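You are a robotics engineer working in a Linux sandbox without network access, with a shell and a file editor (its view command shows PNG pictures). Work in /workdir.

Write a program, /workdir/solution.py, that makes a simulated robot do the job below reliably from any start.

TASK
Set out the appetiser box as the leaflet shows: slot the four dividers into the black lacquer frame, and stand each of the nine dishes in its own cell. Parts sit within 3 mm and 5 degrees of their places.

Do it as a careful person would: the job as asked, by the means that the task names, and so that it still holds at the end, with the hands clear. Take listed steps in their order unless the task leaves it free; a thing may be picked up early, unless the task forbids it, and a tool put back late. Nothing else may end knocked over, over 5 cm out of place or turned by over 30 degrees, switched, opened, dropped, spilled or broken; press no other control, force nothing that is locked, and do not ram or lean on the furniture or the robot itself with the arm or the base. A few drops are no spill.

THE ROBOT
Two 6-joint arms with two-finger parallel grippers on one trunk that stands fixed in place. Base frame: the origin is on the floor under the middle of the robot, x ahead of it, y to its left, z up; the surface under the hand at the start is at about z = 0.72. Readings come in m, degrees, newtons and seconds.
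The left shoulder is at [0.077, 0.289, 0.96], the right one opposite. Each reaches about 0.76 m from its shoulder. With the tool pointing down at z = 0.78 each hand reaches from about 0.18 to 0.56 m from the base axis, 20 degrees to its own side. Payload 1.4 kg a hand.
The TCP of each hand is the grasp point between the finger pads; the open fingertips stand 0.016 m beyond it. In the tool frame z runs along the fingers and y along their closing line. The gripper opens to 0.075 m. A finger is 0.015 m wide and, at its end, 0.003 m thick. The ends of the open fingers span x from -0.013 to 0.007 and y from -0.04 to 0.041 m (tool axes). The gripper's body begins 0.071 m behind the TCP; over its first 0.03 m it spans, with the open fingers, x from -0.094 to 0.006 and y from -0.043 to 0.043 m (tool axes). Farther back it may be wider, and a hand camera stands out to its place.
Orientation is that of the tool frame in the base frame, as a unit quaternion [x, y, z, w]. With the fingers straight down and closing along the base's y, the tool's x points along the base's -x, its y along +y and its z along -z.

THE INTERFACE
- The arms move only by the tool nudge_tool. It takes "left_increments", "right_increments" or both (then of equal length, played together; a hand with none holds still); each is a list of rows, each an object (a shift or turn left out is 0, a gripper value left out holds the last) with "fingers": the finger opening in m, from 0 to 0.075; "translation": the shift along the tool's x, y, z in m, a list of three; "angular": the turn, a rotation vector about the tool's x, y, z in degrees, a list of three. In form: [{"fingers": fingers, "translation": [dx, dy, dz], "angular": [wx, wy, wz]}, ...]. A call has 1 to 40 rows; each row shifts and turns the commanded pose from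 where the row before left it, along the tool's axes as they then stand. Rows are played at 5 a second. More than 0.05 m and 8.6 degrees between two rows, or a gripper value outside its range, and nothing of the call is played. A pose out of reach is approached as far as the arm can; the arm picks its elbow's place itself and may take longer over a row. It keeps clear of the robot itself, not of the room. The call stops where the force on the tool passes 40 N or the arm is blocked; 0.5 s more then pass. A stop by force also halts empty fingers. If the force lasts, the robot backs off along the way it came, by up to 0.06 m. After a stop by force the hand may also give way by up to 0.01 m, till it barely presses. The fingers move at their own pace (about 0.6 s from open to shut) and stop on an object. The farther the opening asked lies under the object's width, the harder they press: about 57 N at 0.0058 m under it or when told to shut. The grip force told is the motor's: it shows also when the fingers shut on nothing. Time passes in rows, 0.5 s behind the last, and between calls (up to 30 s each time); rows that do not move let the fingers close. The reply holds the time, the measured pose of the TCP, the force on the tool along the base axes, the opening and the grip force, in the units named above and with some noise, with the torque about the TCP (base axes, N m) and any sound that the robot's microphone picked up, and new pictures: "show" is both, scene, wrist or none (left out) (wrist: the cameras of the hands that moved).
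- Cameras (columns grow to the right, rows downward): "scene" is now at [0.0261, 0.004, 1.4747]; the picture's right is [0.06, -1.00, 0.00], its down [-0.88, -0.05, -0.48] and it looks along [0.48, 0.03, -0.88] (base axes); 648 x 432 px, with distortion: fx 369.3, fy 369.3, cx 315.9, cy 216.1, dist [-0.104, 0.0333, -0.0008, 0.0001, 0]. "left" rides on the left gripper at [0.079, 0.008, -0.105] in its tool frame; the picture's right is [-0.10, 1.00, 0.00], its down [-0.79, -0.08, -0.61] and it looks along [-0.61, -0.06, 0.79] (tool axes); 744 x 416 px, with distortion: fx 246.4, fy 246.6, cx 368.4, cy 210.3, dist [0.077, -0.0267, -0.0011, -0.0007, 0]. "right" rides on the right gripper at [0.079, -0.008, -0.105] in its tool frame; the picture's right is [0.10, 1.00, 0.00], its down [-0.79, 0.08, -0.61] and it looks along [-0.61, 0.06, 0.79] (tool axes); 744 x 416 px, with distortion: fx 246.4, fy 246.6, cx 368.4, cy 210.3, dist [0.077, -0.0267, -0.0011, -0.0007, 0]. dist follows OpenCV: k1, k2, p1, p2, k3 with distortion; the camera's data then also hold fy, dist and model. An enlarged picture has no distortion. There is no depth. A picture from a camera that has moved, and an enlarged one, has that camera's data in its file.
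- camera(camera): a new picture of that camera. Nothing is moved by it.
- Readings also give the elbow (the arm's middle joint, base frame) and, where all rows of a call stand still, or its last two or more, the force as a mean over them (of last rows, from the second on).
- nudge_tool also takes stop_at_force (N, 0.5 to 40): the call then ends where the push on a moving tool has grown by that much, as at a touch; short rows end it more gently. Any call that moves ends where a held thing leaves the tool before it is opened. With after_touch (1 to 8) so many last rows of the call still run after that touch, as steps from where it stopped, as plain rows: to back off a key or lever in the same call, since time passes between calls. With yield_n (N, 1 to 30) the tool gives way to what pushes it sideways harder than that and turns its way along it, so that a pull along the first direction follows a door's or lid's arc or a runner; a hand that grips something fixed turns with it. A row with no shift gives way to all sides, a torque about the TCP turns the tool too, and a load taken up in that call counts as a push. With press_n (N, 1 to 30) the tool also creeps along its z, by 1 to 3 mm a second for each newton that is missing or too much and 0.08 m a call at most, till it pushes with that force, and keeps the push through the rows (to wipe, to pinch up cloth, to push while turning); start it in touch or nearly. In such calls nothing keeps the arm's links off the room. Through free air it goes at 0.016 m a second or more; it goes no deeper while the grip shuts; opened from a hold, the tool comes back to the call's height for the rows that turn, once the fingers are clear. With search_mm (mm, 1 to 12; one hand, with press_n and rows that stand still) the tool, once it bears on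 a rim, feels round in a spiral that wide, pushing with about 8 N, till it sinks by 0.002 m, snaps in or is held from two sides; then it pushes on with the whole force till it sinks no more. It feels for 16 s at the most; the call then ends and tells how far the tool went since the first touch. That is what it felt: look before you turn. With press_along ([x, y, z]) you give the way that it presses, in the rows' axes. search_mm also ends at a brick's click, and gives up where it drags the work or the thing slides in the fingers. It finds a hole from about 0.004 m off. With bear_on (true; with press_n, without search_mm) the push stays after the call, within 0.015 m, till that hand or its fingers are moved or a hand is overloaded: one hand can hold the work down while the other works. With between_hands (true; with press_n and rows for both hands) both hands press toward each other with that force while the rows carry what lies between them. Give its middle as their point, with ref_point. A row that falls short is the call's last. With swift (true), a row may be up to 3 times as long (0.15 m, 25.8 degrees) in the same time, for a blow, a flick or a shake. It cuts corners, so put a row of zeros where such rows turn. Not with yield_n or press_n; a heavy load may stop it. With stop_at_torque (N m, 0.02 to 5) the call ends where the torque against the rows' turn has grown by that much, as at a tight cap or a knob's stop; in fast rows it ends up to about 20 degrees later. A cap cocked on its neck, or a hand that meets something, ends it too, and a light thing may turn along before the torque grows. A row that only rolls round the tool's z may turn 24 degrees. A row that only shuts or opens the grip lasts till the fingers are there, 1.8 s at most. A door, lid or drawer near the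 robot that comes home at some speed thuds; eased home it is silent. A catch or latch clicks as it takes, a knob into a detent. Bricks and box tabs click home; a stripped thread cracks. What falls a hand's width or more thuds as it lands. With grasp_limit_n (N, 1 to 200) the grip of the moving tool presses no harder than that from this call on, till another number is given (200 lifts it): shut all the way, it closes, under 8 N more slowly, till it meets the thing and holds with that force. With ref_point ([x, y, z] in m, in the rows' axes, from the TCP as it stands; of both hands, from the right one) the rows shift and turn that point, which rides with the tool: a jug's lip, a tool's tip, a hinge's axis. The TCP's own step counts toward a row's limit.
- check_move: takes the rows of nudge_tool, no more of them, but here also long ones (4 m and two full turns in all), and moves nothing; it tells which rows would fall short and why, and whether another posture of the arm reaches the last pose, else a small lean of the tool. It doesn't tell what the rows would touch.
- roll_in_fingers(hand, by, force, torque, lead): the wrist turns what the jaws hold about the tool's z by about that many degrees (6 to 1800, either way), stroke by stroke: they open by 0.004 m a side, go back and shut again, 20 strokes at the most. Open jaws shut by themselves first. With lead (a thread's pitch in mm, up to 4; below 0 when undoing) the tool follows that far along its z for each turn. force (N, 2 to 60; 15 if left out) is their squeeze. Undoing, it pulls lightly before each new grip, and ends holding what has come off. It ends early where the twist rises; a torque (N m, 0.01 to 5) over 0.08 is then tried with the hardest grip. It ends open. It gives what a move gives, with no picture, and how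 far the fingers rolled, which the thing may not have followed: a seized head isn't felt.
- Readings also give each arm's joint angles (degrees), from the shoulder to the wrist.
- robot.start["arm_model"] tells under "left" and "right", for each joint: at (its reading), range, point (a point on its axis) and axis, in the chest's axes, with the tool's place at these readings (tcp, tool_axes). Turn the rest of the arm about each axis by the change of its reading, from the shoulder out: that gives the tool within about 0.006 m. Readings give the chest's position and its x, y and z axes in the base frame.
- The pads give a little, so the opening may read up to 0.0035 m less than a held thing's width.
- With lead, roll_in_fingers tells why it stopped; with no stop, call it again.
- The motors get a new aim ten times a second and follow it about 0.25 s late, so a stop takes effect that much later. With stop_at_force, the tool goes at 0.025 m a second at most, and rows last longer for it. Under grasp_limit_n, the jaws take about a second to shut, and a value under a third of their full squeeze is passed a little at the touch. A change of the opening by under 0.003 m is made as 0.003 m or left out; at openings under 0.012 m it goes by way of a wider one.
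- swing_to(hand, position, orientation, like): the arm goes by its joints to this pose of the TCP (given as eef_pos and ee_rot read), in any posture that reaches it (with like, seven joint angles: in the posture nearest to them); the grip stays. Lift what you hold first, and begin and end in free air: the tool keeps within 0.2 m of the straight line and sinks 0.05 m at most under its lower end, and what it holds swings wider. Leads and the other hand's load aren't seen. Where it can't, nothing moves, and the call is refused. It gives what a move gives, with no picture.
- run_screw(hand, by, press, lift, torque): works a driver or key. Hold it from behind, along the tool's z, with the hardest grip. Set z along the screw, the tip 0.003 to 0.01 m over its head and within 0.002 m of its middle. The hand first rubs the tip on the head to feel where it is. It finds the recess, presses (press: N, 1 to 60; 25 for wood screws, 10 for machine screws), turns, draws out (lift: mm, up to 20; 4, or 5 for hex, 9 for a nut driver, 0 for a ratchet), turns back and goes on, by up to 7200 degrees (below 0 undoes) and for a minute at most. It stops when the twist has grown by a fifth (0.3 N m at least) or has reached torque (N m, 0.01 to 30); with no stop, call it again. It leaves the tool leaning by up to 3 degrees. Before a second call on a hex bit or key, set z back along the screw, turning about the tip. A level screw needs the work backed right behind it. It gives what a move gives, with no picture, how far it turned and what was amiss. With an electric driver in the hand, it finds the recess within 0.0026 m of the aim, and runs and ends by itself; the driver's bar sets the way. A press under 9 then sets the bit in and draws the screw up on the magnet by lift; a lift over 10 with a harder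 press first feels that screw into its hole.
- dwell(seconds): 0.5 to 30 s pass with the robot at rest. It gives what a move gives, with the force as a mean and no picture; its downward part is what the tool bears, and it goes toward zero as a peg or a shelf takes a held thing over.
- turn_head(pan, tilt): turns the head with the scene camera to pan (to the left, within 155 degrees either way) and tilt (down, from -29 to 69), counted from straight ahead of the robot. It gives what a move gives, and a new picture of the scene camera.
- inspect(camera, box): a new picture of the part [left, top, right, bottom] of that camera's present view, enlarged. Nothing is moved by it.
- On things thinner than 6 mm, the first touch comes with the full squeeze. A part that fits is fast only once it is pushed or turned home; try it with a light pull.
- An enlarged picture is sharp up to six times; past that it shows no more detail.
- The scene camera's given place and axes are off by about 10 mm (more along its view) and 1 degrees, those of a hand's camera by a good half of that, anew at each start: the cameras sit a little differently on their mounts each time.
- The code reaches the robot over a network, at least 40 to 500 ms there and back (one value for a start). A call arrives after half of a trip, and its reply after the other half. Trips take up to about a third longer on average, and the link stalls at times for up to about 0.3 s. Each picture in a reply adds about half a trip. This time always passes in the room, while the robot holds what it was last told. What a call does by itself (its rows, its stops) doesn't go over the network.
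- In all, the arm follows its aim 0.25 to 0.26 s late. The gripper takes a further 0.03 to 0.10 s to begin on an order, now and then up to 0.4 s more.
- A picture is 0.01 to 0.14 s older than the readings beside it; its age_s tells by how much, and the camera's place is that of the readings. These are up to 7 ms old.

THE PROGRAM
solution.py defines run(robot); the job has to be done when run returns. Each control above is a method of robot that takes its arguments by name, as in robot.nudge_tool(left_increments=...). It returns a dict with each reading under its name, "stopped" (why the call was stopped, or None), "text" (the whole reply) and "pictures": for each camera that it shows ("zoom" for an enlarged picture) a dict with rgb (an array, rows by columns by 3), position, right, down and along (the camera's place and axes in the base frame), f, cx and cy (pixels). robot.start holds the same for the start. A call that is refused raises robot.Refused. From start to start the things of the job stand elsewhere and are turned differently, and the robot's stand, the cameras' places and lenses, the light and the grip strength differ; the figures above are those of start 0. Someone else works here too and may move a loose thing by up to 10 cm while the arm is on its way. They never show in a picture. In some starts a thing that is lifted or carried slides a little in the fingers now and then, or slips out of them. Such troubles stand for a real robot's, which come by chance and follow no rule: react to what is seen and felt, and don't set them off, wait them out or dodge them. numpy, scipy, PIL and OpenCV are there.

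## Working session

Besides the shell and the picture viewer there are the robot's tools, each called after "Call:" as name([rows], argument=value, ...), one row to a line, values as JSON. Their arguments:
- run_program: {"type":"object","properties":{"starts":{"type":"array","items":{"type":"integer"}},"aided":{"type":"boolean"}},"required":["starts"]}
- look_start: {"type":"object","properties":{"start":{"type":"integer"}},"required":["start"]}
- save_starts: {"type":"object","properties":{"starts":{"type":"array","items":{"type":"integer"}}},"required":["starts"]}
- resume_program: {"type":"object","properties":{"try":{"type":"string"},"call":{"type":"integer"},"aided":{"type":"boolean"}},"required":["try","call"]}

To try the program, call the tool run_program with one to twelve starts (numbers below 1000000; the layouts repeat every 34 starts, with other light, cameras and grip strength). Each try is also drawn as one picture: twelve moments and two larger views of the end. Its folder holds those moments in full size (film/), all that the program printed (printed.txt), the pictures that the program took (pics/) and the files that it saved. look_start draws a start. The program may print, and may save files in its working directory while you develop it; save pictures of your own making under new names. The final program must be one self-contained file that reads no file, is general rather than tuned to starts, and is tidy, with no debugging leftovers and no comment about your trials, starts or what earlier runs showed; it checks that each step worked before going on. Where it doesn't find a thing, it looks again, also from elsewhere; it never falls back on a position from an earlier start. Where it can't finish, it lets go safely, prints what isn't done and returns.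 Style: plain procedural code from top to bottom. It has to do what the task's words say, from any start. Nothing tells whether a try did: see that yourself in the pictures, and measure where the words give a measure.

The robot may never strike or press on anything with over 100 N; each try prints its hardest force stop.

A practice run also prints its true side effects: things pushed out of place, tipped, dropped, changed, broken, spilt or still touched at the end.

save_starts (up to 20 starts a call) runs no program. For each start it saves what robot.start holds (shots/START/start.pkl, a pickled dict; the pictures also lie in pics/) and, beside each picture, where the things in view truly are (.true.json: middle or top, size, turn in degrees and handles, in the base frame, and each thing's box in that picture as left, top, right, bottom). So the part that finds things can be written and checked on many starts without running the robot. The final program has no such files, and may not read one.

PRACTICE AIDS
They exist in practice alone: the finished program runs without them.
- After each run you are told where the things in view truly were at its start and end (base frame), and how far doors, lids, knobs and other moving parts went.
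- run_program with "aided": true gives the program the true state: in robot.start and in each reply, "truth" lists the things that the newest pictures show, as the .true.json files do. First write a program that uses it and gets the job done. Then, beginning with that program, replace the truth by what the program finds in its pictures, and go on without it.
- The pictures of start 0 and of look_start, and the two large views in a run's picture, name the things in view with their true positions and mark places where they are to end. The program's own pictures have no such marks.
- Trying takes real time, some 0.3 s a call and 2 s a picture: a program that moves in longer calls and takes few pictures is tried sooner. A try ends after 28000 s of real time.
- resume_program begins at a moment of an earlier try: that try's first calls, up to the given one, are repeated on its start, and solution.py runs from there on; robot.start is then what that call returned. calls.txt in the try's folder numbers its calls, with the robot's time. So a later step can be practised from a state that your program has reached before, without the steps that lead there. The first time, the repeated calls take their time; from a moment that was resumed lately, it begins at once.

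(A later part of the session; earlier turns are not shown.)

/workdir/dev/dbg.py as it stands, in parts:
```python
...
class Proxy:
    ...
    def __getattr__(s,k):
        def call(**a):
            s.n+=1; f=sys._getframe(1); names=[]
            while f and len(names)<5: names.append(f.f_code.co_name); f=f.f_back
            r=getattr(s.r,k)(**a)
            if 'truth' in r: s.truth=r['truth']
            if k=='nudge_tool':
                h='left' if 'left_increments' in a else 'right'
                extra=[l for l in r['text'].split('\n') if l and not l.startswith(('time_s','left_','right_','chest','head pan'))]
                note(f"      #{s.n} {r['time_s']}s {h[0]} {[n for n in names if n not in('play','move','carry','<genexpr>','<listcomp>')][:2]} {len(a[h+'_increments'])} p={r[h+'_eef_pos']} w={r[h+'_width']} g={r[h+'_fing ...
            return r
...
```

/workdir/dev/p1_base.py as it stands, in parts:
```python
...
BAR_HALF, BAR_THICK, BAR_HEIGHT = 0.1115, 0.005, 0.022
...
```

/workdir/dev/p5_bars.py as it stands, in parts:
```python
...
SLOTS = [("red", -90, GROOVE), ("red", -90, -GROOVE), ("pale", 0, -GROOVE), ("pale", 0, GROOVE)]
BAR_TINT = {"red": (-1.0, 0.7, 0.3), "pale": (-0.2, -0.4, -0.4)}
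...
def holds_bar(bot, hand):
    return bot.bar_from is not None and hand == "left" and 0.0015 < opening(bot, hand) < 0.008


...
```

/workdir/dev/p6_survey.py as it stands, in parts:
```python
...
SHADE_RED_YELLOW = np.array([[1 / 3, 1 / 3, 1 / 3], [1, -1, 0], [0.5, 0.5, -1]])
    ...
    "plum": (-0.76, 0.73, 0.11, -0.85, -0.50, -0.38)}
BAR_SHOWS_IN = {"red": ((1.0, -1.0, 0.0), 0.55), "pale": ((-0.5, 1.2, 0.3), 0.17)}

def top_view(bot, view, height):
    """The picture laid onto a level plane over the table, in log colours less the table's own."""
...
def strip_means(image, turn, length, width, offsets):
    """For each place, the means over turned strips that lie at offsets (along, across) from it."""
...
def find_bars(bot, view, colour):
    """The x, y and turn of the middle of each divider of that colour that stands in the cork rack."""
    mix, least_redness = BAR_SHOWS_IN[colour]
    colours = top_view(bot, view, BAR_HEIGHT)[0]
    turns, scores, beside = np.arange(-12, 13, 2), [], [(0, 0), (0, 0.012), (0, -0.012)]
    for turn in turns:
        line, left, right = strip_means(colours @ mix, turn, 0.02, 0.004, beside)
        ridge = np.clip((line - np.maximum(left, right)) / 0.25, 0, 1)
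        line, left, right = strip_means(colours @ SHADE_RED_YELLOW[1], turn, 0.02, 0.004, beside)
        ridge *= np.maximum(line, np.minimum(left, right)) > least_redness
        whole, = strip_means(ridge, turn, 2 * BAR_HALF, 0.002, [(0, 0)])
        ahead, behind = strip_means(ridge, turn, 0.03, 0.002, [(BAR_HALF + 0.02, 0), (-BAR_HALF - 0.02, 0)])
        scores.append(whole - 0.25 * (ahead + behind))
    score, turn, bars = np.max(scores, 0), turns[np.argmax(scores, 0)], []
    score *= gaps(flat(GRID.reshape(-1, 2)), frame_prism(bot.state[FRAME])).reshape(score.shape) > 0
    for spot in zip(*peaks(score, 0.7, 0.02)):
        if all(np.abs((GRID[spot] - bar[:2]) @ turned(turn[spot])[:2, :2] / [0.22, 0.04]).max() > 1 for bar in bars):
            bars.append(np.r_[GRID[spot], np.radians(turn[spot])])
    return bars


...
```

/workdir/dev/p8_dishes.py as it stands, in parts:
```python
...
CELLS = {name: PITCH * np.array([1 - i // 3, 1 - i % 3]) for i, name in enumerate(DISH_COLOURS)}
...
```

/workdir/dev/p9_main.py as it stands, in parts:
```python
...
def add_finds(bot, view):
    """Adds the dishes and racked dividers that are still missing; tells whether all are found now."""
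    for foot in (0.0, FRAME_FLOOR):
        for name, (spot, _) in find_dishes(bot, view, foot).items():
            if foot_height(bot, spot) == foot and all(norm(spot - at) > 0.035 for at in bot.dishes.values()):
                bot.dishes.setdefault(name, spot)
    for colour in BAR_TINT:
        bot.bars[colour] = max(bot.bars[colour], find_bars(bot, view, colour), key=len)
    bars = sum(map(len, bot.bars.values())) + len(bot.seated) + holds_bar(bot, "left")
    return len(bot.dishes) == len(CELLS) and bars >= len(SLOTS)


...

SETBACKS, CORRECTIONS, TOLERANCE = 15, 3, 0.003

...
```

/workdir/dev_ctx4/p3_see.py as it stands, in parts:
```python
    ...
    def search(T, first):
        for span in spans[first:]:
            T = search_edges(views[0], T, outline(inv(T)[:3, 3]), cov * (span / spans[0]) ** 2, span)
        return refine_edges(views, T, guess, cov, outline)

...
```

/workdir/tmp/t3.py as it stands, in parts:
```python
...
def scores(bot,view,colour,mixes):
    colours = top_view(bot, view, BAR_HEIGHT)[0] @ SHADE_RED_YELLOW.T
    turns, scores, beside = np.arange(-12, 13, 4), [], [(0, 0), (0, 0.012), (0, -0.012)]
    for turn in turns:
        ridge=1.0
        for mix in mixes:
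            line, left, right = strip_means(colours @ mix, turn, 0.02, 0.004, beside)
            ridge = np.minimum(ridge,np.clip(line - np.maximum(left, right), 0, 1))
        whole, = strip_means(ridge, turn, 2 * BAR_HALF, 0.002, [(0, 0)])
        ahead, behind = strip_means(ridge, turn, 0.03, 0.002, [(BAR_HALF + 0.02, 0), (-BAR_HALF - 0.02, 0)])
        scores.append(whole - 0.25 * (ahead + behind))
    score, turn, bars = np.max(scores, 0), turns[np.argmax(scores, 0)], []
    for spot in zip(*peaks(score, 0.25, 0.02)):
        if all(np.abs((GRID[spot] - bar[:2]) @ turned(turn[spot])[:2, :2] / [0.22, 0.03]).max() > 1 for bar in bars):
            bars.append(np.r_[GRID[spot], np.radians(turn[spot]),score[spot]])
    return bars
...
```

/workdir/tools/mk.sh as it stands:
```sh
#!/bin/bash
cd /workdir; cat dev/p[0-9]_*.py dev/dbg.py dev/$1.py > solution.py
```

```bash
cd /workdir && python3 - <<'EOF'
def sub(f,a,b):
    s=open(f).read(); assert s.count(a)==1,(f,a,s.count(a)); open(f,'w').write(s.replace(a,b))
s=open('dev/p6_survey.py').read()
a=s.index('    mix, least_redness = BAR_SHOWS_IN'); b=s.index('        whole, = strip_means(ridge')
s=s[:a]+'''    colours = top_view(bot, view, BAR_HEIGHT)[0] @ SHADE_RED_YELLOW.T
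    turns, scores = np.arange(-12, 13, 2), []
    for turn in turns:
        strips = [strip_means(colours @ mix, turn, 0.02, 0.004, [(0, 0), (0, 0.012), (0, -0.012)]) for mix in BAR_ON_CORK[colour]]
        ridge = np.clip(np.min([line - np.maximum(left, right) for line, left, right in strips], 0), 0, 1)
'''+s[b:]
s=s.replace('BAR_SHOWS_IN = {"red": ((1.0, -1.0, 0.0), 0.55), "pale": ((-0.5, 1.2, 0.3), 0.17)}','BAR_ON_CORK = {"red": [(0, 4, -2)], "pale": [(5, 0, 0), (0, -6, -3)]}  # mixes of those in which a divider stands out')
open('dev/p6_survey.py','w').write(s)
sub('dev/p9_main.py','''        bot.bars[colour] = max(bot.bars[colour], find_bars(bot, view, colour), key=len)
    bars = sum(map(len, bot.bars.values())) + len(bot.seated) + holds_bar(bot, "left")
    return len(bot.dishes) == len(CELLS) and bars >= len(SLOTS)
''','''        bot.bars[colour] = max(bot.bars[colour], find_bars(bot, view, colour)[:racked.count(colour)], key=len)
    return len(bot.dishes) == len(CELLS) and sum(map(len, bot.bars.values())) == len(racked)
''')
sub('dev/p9_main.py','''    for colour in BAR_TINT:
        bot.bars[colour] = max''','''    racked = [colour for colour, _, _ in SLOTS[len(bot.seated) + holds_bar(bot, "left"):]]
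    for colour in BAR_TINT:
        bot.bars[colour] = max''')
sub('dev/dbg.py',"l.startswith(('time_s','left_','right_','chest','head pan'))","l.startswith(('time_s','left_','right_','chest','head pan','left joints allow','right joints allow','stopped in'))")
sub('dev/p9_main.py','SETBACKS, CORRECTIONS, TOLERANCE = 15,','SETBACKS, CORRECTIONS, TOLERANCE = 7,')
EOF
bash tools/mk.sh e12
cat > tools/sum.py <<'EOF'
import sys,glob,re
for d in sorted(glob.glob(f'/workdir/runs/{sys.argv[1]}_start{sys.argv[2] if len(sys.argv)>2 else ""}*')):
    out=[]; head={}
    for l in open(d+'/log.txt'):
        l=l.strip()
        if l.startswith('== bar'): out.append(l[9:10].upper()+':')
        elif l.startswith('== frame'): out.append('F')
        elif l.startswith('== '): out.append(l[3:6])
        elif l.startswith('bar '):
            g=[[float(x) for x in re.findall(r'-?\d+\.?\d*',t)] for t in re.findall(r'\[([^\]]*)\]',l)]
            out.append(f'A({g[1][0]:.0f},{g[1][2]:.0f},{g[1][4]:.0f})' if g[2][2] else 't' if g[0][4]>6 else 'h')
        elif l.startswith('home'):
            v=[float(x) for x in re.findall(r'-?\d+\.?\d*',l)]; out.append(f'={max(v[:2]):.0f}'+('' if 'True' in l else '?'))
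        elif l.startswith('aside'): out.append('a')
        elif l.startswith('miss') and 'False' in l: out.append('m?')
        elif l.startswith('survey') and not l.startswith('survey scene (0, 58)'): out.append('S<'+l[7:30]+'>')
        elif l.startswith('HEAD'):
            v=[float(x) for x in re.findall(r'-?\d+\.?\d*',l)]; head[l[5:8]]=(v[0]**2+v[1]**2)**.5
        elif l.startswith('PRINT'): out.append('!'+l[6:50].replace('Setback: ','')+'!')
        elif l.startswith('#') and ('STOP' in l or 'TEXT' in l): out.append('<'+l.split()[0]+' '+re.search(r"\['(\w+)",l).group(1)+' '+re.split('STOP |TEXT ',l)[1].replace('stopped in ','')[:52]+'>')
    print(d.split('start')[1],' '.join(out),'| head max %.1f'%max(head.values(),default=0))
EOF
python3 tools/sum.py 024 42
```

```text
42 <#1 travel left joints allow a turn about the tool's z of: [90.> <#2 travel left joints allow a turn about the tool's z of: [100> <#3 travel right joints allow a turn about the tool's z of: [10> <#4 travel right joints allow a turn about the tool's z of: [15> <#8 travel left joints allow a turn about the tool's z of: [100> <#9 travel left joints allow a turn about the tool's z of: [120> <#12 travel left joints allow a turn about the tool's z of: [120> <#13 travel left joints allow a turn about the tool's z of: [60.> <#16 travel left joints allow a turn about the tool's z of: [60.> <#17 travel left joints allow a turn about the tool's z of: [160> <#20 travel left joints allow a turn about the tool's z of: [160> <#21 travel left joints allow a turn about the tool's z of: [100> <#24 travel right joints allow a turn about the tool's z of: [15> <#25 travel right joints allow a turn about the tool's z of: [12> <#28 travel right joints allow a turn about the tool's z of: [12> <#29 travel right joints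 allow a turn about the tool's z of: [18> <#32 travel right joints allow a turn about the tool's z of: [18> <#33 travel right joints allow a turn about the tool's z of: [80> <#36 travel right joints allow a turn about the tool's z of: [80> <#37 travel right joints allow a turn about the tool's z of: [15> F <#40 travel right joints allow a turn about the tool's z of: [15> <#41 travel right joints allow a turn about the tool's z of: [12> a <#44 take_dish right joints allow a turn about the tool's z of: [12> <#46 take_dish right joints allow a turn about the tool's z of: [12> <#48 grip right joints allow a turn about the tool's z of: [12> <#49 carry_dish right joints allow a turn about the tool's z of: [12> <#50 carry_dish right joints allow a turn about the tool's z of: [12> <#51 carry_dish right joints allow a turn about the tool's z of: [12> <#52 carry_dish right joints allow a turn about the tool's z of: [12> <#53 grip right joints allow a turn about the tool's z of: [12> <#54 stand_dish right joints allow a turn about the tool's z of: [12> <#55 travel right joints allow a turn about the tool's z of: [12> <#56 travel right joints allow a turn about the tool's z of: [15> F <#59 travel right joints allow a turn about the tool's z of: [15> <#60 travel right joints allow a turn about the tool's z of: [12> a <#63 take_dish right joints allow a turn about the tool's z of: [12> <#65 take_dish right joints allow a turn about the tool's z of: [12> <#67 grip right joints allow a turn about the tool's z of: [12> <#68 carry_dish right joints allow a turn about the tool's z of: [12> <#69 carry_dish right joints allow a turn about the tool's z of: [12> <#70 carry_dish right joints allow a turn about the tool's z of: [12> <#71 carry_dish right joints allow a turn about the tool's z of: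 [12> <#72 grip right joints allow a turn about the tool's z of: [12> <#73 stand_dish right joints allow a turn about the tool's z of: [12> <#74 travel right joints allow a turn about the tool's z of: [12> <#75 travel right joints allow a turn about the tool's z of: [15> F <#78 travel left joints allow a turn about the tool's z of: [100> <#79 travel left joints allow a turn about the tool's z of: [50.> <#81 drag_frame left joints allow a turn about the tool's z of: [50.> <#83 drag_frame left joints allow a turn about the tool's z of: [50.> <#84 grip left joints allow a turn about the tool's z of: [50.> <#85 drag_frame left joints allow a turn about the tool's z of: [80.> <#86 grip left joints allow a turn about the tool's z of: [80.> <#87 drag_frame left joints allow a turn about the tool's z of: [80.> <#89 travel left joints allow a turn about the tool's z of: [80.> <#90 travel left joints allow a turn about the tool's z of: [100> R: <#93 travel right joints allow a turn about the tool's z of: [15> <#94 travel right joints allow a turn about the tool's z of: [19> <#96 travel left joints allow a turn about the tool's z of: [100> <#97 travel left joints allow a turn about the tool's z of: [130> <#98 take_bar left joints allow a turn about the tool's z of: [130> <#101 take_bar left joints allow a turn about the tool's z of: [130> <#104 grip left joints allow a turn about the tool's z of: [130> <#105 take_bar left joints allow a turn about the tool's z of: [130> <#106 steer_bar left joints allow a turn about the tool's z of: [60.> A(-3,4,1) <#110 steer_bar left joints allow a turn about the tool's z of: [60.> <#111 steer_bar left joints allow a turn about the tool's z of: [50.> t <#115 steer_bar left joints allow a turn about the tool's z of: [60.> <#116 steer_bar left joints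 allow a turn about the tool's z of: [60.> h <#120 steer_bar left joints allow a turn about the tool's z of: [60.> <#121 grip left joints allow a turn about the tool's z of: [60.> =2 <#123 travel left joints allow a turn about the tool's z of: [60.> <#124 travel left joints allow a turn about the tool's z of: [100> <#125 travel right joints allow a turn about the tool's z of: [19> <#126 travel right joints allow a turn about the tool's z of: [15> R: <#129 travel right joints allow a turn about the tool's z of: [15> <#130 travel right joints allow a turn about the tool's z of: [19> <#132 travel left joints allow a turn about the tool's z of: [100> <#133 travel left joints allow a turn about the tool's z of: [110> <#134 take_bar left joints allow a turn about the tool's z of: [110> <#137 take_bar left joints allow a turn about the tool's z of: [110> <#140 grip left joints allow a turn about the tool's z of: [110> <#141 take_bar left joints allow a turn about the tool's z of: [110> <#142 steer_bar left joints allow a turn about the tool's z of: [60.> A(-0,1,1) <#146 steer_bar left joints allow a turn about the tool's z of: [60.> <#147 steer_bar left joints allow a turn about the tool's z of: [60.> t <#151 steer_bar left joints allow a turn about the tool's z of: [60.> <#152 steer_bar left joints allow a turn about the tool's z of: [60.> h <#156 steer_bar left joints allow a turn about the tool's z of: [60.> <#157 grip left joints allow a turn about the tool's z of: [60.> =3 <#159 travel left joints allow a turn about the tool's z of: [60.> <#160 travel left joints allow a turn about the tool's z of: [100> <#161 travel right joints allow a turn about the tool's z of: [19> <#162 travel right joints allow a turn about the tool's z of: [15> P: <#165 travel right joints allow a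 turn about the tool's z of: [15> <#166 travel right joints allow a turn about the tool's z of: [19> <#168 travel left joints allow a turn about the tool's z of: [100> <#169 travel left joints allow a turn about the tool's z of: [130> <#170 take_bar left joints allow a turn about the tool's z of: [130> <#173 take_bar left joints allow a turn about the tool's z of: [130> <#176 grip left joints allow a turn about the tool's z of: [130> <#177 take_bar left joints allow a turn about the tool's z of: [130> <#178 steer_bar left joints allow a turn about the tool's z of: [170> A(2,1,1) <#182 steer_bar left joints allow a turn about the tool's z of: [170> <#183 steer_bar left joints allow a turn about the tool's z of: [170> t <#187 steer_bar left joints allow a turn about the tool's z of: [170> <#188 steer_bar left joints allow a turn about the tool's z of: [170> h <#192 steer_bar left joints allow a turn about the tool's z of: [170> <#193 grip left joints allow a turn about the tool's z of: [170> =0 <#195 travel left joints allow a turn about the tool's z of: [170> <#196 travel left joints allow a turn about the tool's z of: [100> <#197 travel right joints allow a turn about the tool's z of: [19> <#198 travel right joints allow a turn about the tool's z of: [15> P: <#201 travel right joints allow a turn about the tool's z of: [15> <#202 travel right joints allow a turn about the tool's z of: [19> <#204 travel left joints allow a turn about the tool's z of: [100> <#205 travel left joints allow a turn about the tool's z of: [120> <#206 take_bar left joints allow a turn about the tool's z of: [120> <#209 take_bar left joints allow a turn about the tool's z of: [120> <#212 grip left joints allow a turn about the tool's z of: [120> <#213 take_bar left joints allow a turn about the tool's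 z of: [120> <#214 steer_bar left joints allow a turn about the tool's z of: [160> A(-0,2,1) <#218 steer_bar left joints allow a turn about the tool's z of: [160> <#219 steer_bar left joints allow a turn about the tool's z of: [160> t <#223 steer_bar left joints allow a turn about the tool's z of: [160> <#224 steer_bar left joints allow a turn about the tool's z of: [160> h <#228 steer_bar left joints allow a turn about the tool's z of: [160> <#229 grip left joints allow a turn about the tool's z of: [160> =1 <#231 travel left joints allow a turn about the tool's z of: [160> <#232 travel left joints allow a turn about the tool's z of: [100> <#233 travel right joints allow a turn about the tool's z of: [19> <#234 travel right joints allow a turn about the tool's z of: [15> eda <#237 travel right joints allow a turn about the tool's z of: [15> <#238 travel right joints allow a turn about the tool's z of: [12> <#241 take_dish right joints allow a turn about the tool's z of: [12> <#243 take_dish right joints allow a turn about the tool's z of: [12> <#245 grip right joints allow a turn about the tool's z of: [12> <#246 carry_dish right joints allow a turn about the tool's z of: [12> <#247 carry_dish right joints allow a turn about the tool's z of: [12> <#248 carry_dish right joints allow a turn about the tool's z of: [12> <#251 carry_dish right joints allow a turn about the tool's z of: [12> <#254 carry_dish right joints allow a turn about the tool's z of: [12> <#257 carry_dish right joints allow a turn about the tool's z of: [12> <#258 grip right joints allow a turn about the tool's z of: [12> <#259 stand_dish right joints allow a turn about the tool's z of: [12> <#260 travel right joints allow a turn about the tool's z of: [12> <#261 travel right joints allow a turn about the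 tool's z of: [15> tof <#265 travel right joints allow a turn about the tool's z of: [15> <#266 travel right joints allow a turn about the tool's z of: [12> <#269 take_dish right joints allow a turn about the tool's z of: [12> <#271 take_dish right joints allow a turn about the tool's z of: [12> <#273 grip right joints allow a turn about the tool's z of: [12> <#274 carry_dish right joints allow a turn about the tool's z of: [12> <#275 carry_dish right joints allow a turn about the tool's z of: [12> <#276 carry_dish right joints allow a turn about the tool's z of: [12> <#279 carry_dish right joints allow a turn about the tool's z of: [12> <#282 carry_dish right joints allow a turn about the tool's z of: [12> <#285 carry_dish right joints allow a turn about the tool's z of: [12> <#286 grip right joints allow a turn about the tool's z of: [12> <#287 stand_dish right joints allow a turn about the tool's z of: [12> <#288 travel right joints allow a turn about the tool's z of: [12> <#289 travel right joints allow a turn about the tool's z of: [15> pum <#293 travel right joints allow a turn about the tool's z of: [15> <#294 travel right joints allow a turn about the tool's z of: [12> <#297 take_dish right joints allow a turn about the tool's z of: [12> <#299 take_dish right joints allow a turn about the tool's z of: [12> <#301 grip right joints allow a turn about the tool's z of: [12> <#302 carry_dish right joints allow a turn about the tool's z of: [12> <#303 carry_dish right joints allow a turn about the tool's z of: [12> <#304 carry_dish right joints allow a turn about the tool's z of: [12> <#307 carry_dish right joints allow a turn about the tool's z of: [12> <#310 carry_dish right joints allow a turn about the tool's z of: [12> <#313 carry_dish right joints allow a turn about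 the tool's z of: [12> <#316 carry_dish right joints allow a turn about the tool's z of: [12> <#317 grip right joints allow a turn about the tool's z of: [12> <#318 stand_dish right joints allow a turn about the tool's z of: [12> <#319 travel right joints allow a turn about the tool's z of: [12> <#320 travel right joints allow a turn about the tool's z of: [15> pum <#324 travel right joints allow a turn about the tool's z of: [15> <#325 travel right joints allow a turn about the tool's z of: [12> <#328 take_dish right joints allow a turn about the tool's z of: [12> <#330 take_dish right joints allow a turn about the tool's z of: [12> <#332 grip right joints allow a turn about the tool's z of: [12> <#333 carry_dish right joints allow a turn about the tool's z of: [12> <#334 carry_dish right joints allow a turn about the tool's z of: [12> <#335 carry_dish right joints allow a turn about the tool's z of: [12> <#338 carry_dish right joints allow a turn about the tool's z of: [12> <#341 carry_dish right joints allow a turn about the tool's z of: [12> <#342 grip right joints allow a turn about the tool's z of: [12> <#343 stand_dish right joints allow a turn about the tool's z of: [12> <#344 travel right joints allow a turn about the tool's z of: [12> <#345 travel right joints allow a turn about the tool's z of: [15> bla <#349 travel right joints allow a turn about the tool's z of: [15> <#350 travel right joints allow a turn about the tool's z of: [12> a <#353 take_dish right joints allow a turn about the tool's z of: [12> <#355 take_dish right joints allow a turn about the tool's z of: [12> <#356 grip right joints allow a turn about the tool's z of: [12> <#357 carry_dish right joints allow a turn about the tool's z of: [12> <#358 carry_dish right joints allow a turn about the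 tool's z of: [12> <#359 carry_dish right joints allow a turn about the tool's z of: [12> <#360 carry_dish right joints allow a turn about the tool's z of: [12> <#361 grip right joints allow a turn about the tool's z of: [12> <#362 stand_dish right joints allow a turn about the tool's z of: [12> <#363 travel right joints allow a turn about the tool's z of: [12> <#364 travel right joints allow a turn about the tool's z of: [15> bla <#367 travel right joints allow a turn about the tool's z of: [15> <#368 travel right joints allow a turn about the tool's z of: [12> <#371 take_dish right joints allow a turn about the tool's z of: [12> <#373 take_dish right joints allow a turn about the tool's z of: [12> <#375 grip right joints allow a turn about the tool's z of: [12> <#376 carry_dish right joints allow a turn about the tool's z of: [12> <#377 carry_dish right joints allow a turn about the tool's z of: [12> <#378 carry_dish right joints allow a turn about the tool's z of: [12> <#381 carry_dish right joints allow a turn about the tool's z of: [12> <#384 carry_dish right joints allow a turn about the tool's z of: [12> <#387 carry_dish right joints allow a turn about the tool's z of: [12> <#390 carry_dish right joints allow a turn about the tool's z of: [12> <#391 grip right joints allow a turn about the tool's z of: [12> <#392 stand_dish right joints allow a turn about the tool's z of: [12> <#393 travel right joints allow a turn about the tool's z of: [12> <#394 travel right joints allow a turn about the tool's z of: [15> rad <#398 travel right joints allow a turn about the tool's z of: [15> <#399 travel right joints allow a turn about the tool's z of: [12> <#402 take_dish right joints allow a turn about the tool's z of: [12> <#404 take_dish right joints allow a turn about the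 tool's z of: [12> <#406 grip right joints allow a turn about the tool's z of: [12> <#407 carry_dish right joints allow a turn about the tool's z of: [12> <#408 carry_dish right joints allow a turn about the tool's z of: [12> <#409 carry_dish right joints allow a turn about the tool's z of: [12> <#412 carry_dish right joints allow a turn about the tool's z of: [12> <#415 carry_dish right joints allow a turn about the tool's z of: [12> <#416 grip right joints allow a turn about the tool's z of: [12> <#417 stand_dish right joints allow a turn about the tool's z of: [12> <#418 travel right joints allow a turn about the tool's z of: [12> <#419 travel right joints allow a turn about the tool's z of: [15> roe <#423 travel right joints allow a turn about the tool's z of: [15> <#424 travel right joints allow a turn about the tool's z of: [12> a <#427 take_dish right joints allow a turn about the tool's z of: [12> <#429 take_dish right joints allow a turn about the tool's z of: [12> <#430 grip right joints allow a turn about the tool's z of: [12> <#431 carry_dish right joints allow a turn about the tool's z of: [12> <#432 carry_dish right joints allow a turn about the tool's z of: [11> <#433 carry_dish right joints allow a turn about the tool's z of: [11> <#434 carry_dish right joints allow a turn about the tool's z of: [11> <#435 grip right joints allow a turn about the tool's z of: [11> <#436 stand_dish right joints allow a turn about the tool's z of: [11> <#437 travel right joints allow a turn about the tool's z of: [11> <#438 travel right joints allow a turn about the tool's z of: [15> roe <#441 travel right joints allow a turn about the tool's z of: [15> <#442 travel right joints allow a turn about the tool's z of: [12> <#445 take_dish right joints allow a turn about the tool's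 z of: [12> <#447 take_dish right joints allow a turn about the tool's z of: [12> <#449 grip right joints allow a turn about the tool's z of: [12> <#450 carry_dish right joints allow a turn about the tool's z of: [12> <#451 carry_dish right joints allow a turn about the tool's z of: [12> <#452 carry_dish right joints allow a turn about the tool's z of: [12> <#455 carry_dish right joints allow a turn about the tool's z of: [12> <#458 carry_dish right joints allow a turn about the tool's z of: [12> <#459 grip right joints allow a turn about the tool's z of: [12> <#460 stand_dish right joints allow a turn about the tool's z of: [12> <#461 travel right joints allow a turn about the tool's z of: [12> <#462 travel right joints allow a turn about the tool's z of: [15> ome <#466 travel right joints allow a turn about the tool's z of: [15> <#467 travel right joints allow a turn about the tool's z of: [12> a <#470 take_dish right joints allow a turn about the tool's z of: [12> <#472 take_dish right joints allow a turn about the tool's z of: [12> <#473 grip right joints allow a turn about the tool's z of: [12> <#474 carry_dish right joints allow a turn about the tool's z of: [12> <#475 carry_dish right joints allow a turn about the tool's z of: [12> <#476 carry_dish right joints allow a turn about the tool's z of: [12> <#477 carry_dish right joints allow a turn about the tool's z of: [12> <#478 grip right joints allow a turn about the tool's z of: [12> <#479 stand_dish right joints allow a turn about the tool's z of: [12> <#480 travel right joints allow a turn about the tool's z of: [12> <#481 travel right joints allow a turn about the tool's z of: [15> ome <#484 travel right joints allow a turn about the tool's z of: [15> <#485 travel right joints allow a turn about the tool's z of: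 [12> <#488 take_dish right joints allow a turn about the tool's z of: [12> <#490 take_dish right joints allow a turn about the tool's z of: [12> <#492 grip right joints allow a turn about the tool's z of: [12> <#493 carry_dish right joints allow a turn about the tool's z of: [12> <#494 carry_dish right joints allow a turn about the tool's z of: [12> <#495 carry_dish right joints allow a turn about the tool's z of: [12> <#498 carry_dish right joints allow a turn about the tool's z of: [12> <#501 carry_dish right joints allow a turn about the tool's z of: [12> <#504 carry_dish right joints allow a turn about the tool's z of: [12> <#507 carry_dish right joints allow a turn about the tool's z of: [12> <#508 grip right joints allow a turn about the tool's z of: [12> <#509 stand_dish right joints allow a turn about the tool's z of: [12> <#510 travel right joints allow a turn about the tool's z of: [12> <#511 travel right joints allow a turn about the tool's z of: [15> cuc <#515 travel right joints allow a turn about the tool's z of: [15> <#516 travel right joints allow a turn about the tool's z of: [12> <#519 take_dish right joints allow a turn about the tool's z of: [12> <#521 take_dish right joints allow a turn about the tool's z of: [12> <#523 grip right joints allow a turn about the tool's z of: [12> <#524 carry_dish right joints allow a turn about the tool's z of: [12> <#525 carry_dish right joints allow a turn about the tool's z of: [12> <#526 carry_dish right joints allow a turn about the tool's z of: [12> <#529 carry_dish right joints allow a turn about the tool's z of: [12> <#532 carry_dish right joints allow a turn about the tool's z of: [12> <#535 carry_dish right joints allow a turn about the tool's z of: [12> <#538 carry_dish right joints allow a turn about the tool's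 z of: [12> <#539 grip right joints allow a turn about the tool's z of: [12> <#540 stand_dish right joints allow a turn about the tool's z of: [12> <#541 travel right joints allow a turn about the tool's z of: [12> <#542 travel right joints allow a turn about the tool's z of: [15> plu <#546 travel right joints allow a turn about the tool's z of: [15> <#547 travel right joints allow a turn about the tool's z of: [12> a <#550 take_dish right joints allow a turn about the tool's z of: [12> <#552 take_dish right joints allow a turn about the tool's z of: [12> <#553 grip right joints allow a turn about the tool's z of: [12> <#554 carry_dish right joints allow a turn about the tool's z of: [12> <#555 carry_dish right joints allow a turn about the tool's z of: [12> <#556 carry_dish right joints allow a turn about the tool's z of: [12> <#557 carry_dish right joints allow a turn about the tool's z of: [12> <#558 grip right joints allow a turn about the tool's z of: [12> <#559 stand_dish right joints allow a turn about the tool's z of: [12> <#560 travel right joints allow a turn about the tool's z of: [12> <#561 travel right joints allow a turn about the tool's z of: [15> plu <#564 travel right joints allow a turn about the tool's z of: [15> <#565 travel right joints allow a turn about the tool's z of: [12> <#568 take_dish right joints allow a turn about the tool's z of: [12> <#570 take_dish right joints allow a turn about the tool's z of: [12> <#572 grip right joints allow a turn about the tool's z of: [12> <#573 carry_dish right joints allow a turn about the tool's z of: [12> <#574 carry_dish right joints allow a turn about the tool's z of: [12> <#575 carry_dish right joints allow a turn about the tool's z of: [12> <#578 carry_dish right joints allow a turn about the tool's z of: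 [12> <#581 carry_dish right joints allow a turn about the tool's z of: [12> <#582 grip right joints allow a turn about the tool's z of: [12> <#583 stand_dish right joints allow a turn about the tool's z of: [12> <#584 travel right joints allow a turn about the tool's z of: [12> <#585 travel right joints allow a turn about the tool's z of: [15> !The four dividers are in and the nine dishes! | head max 1.9
```

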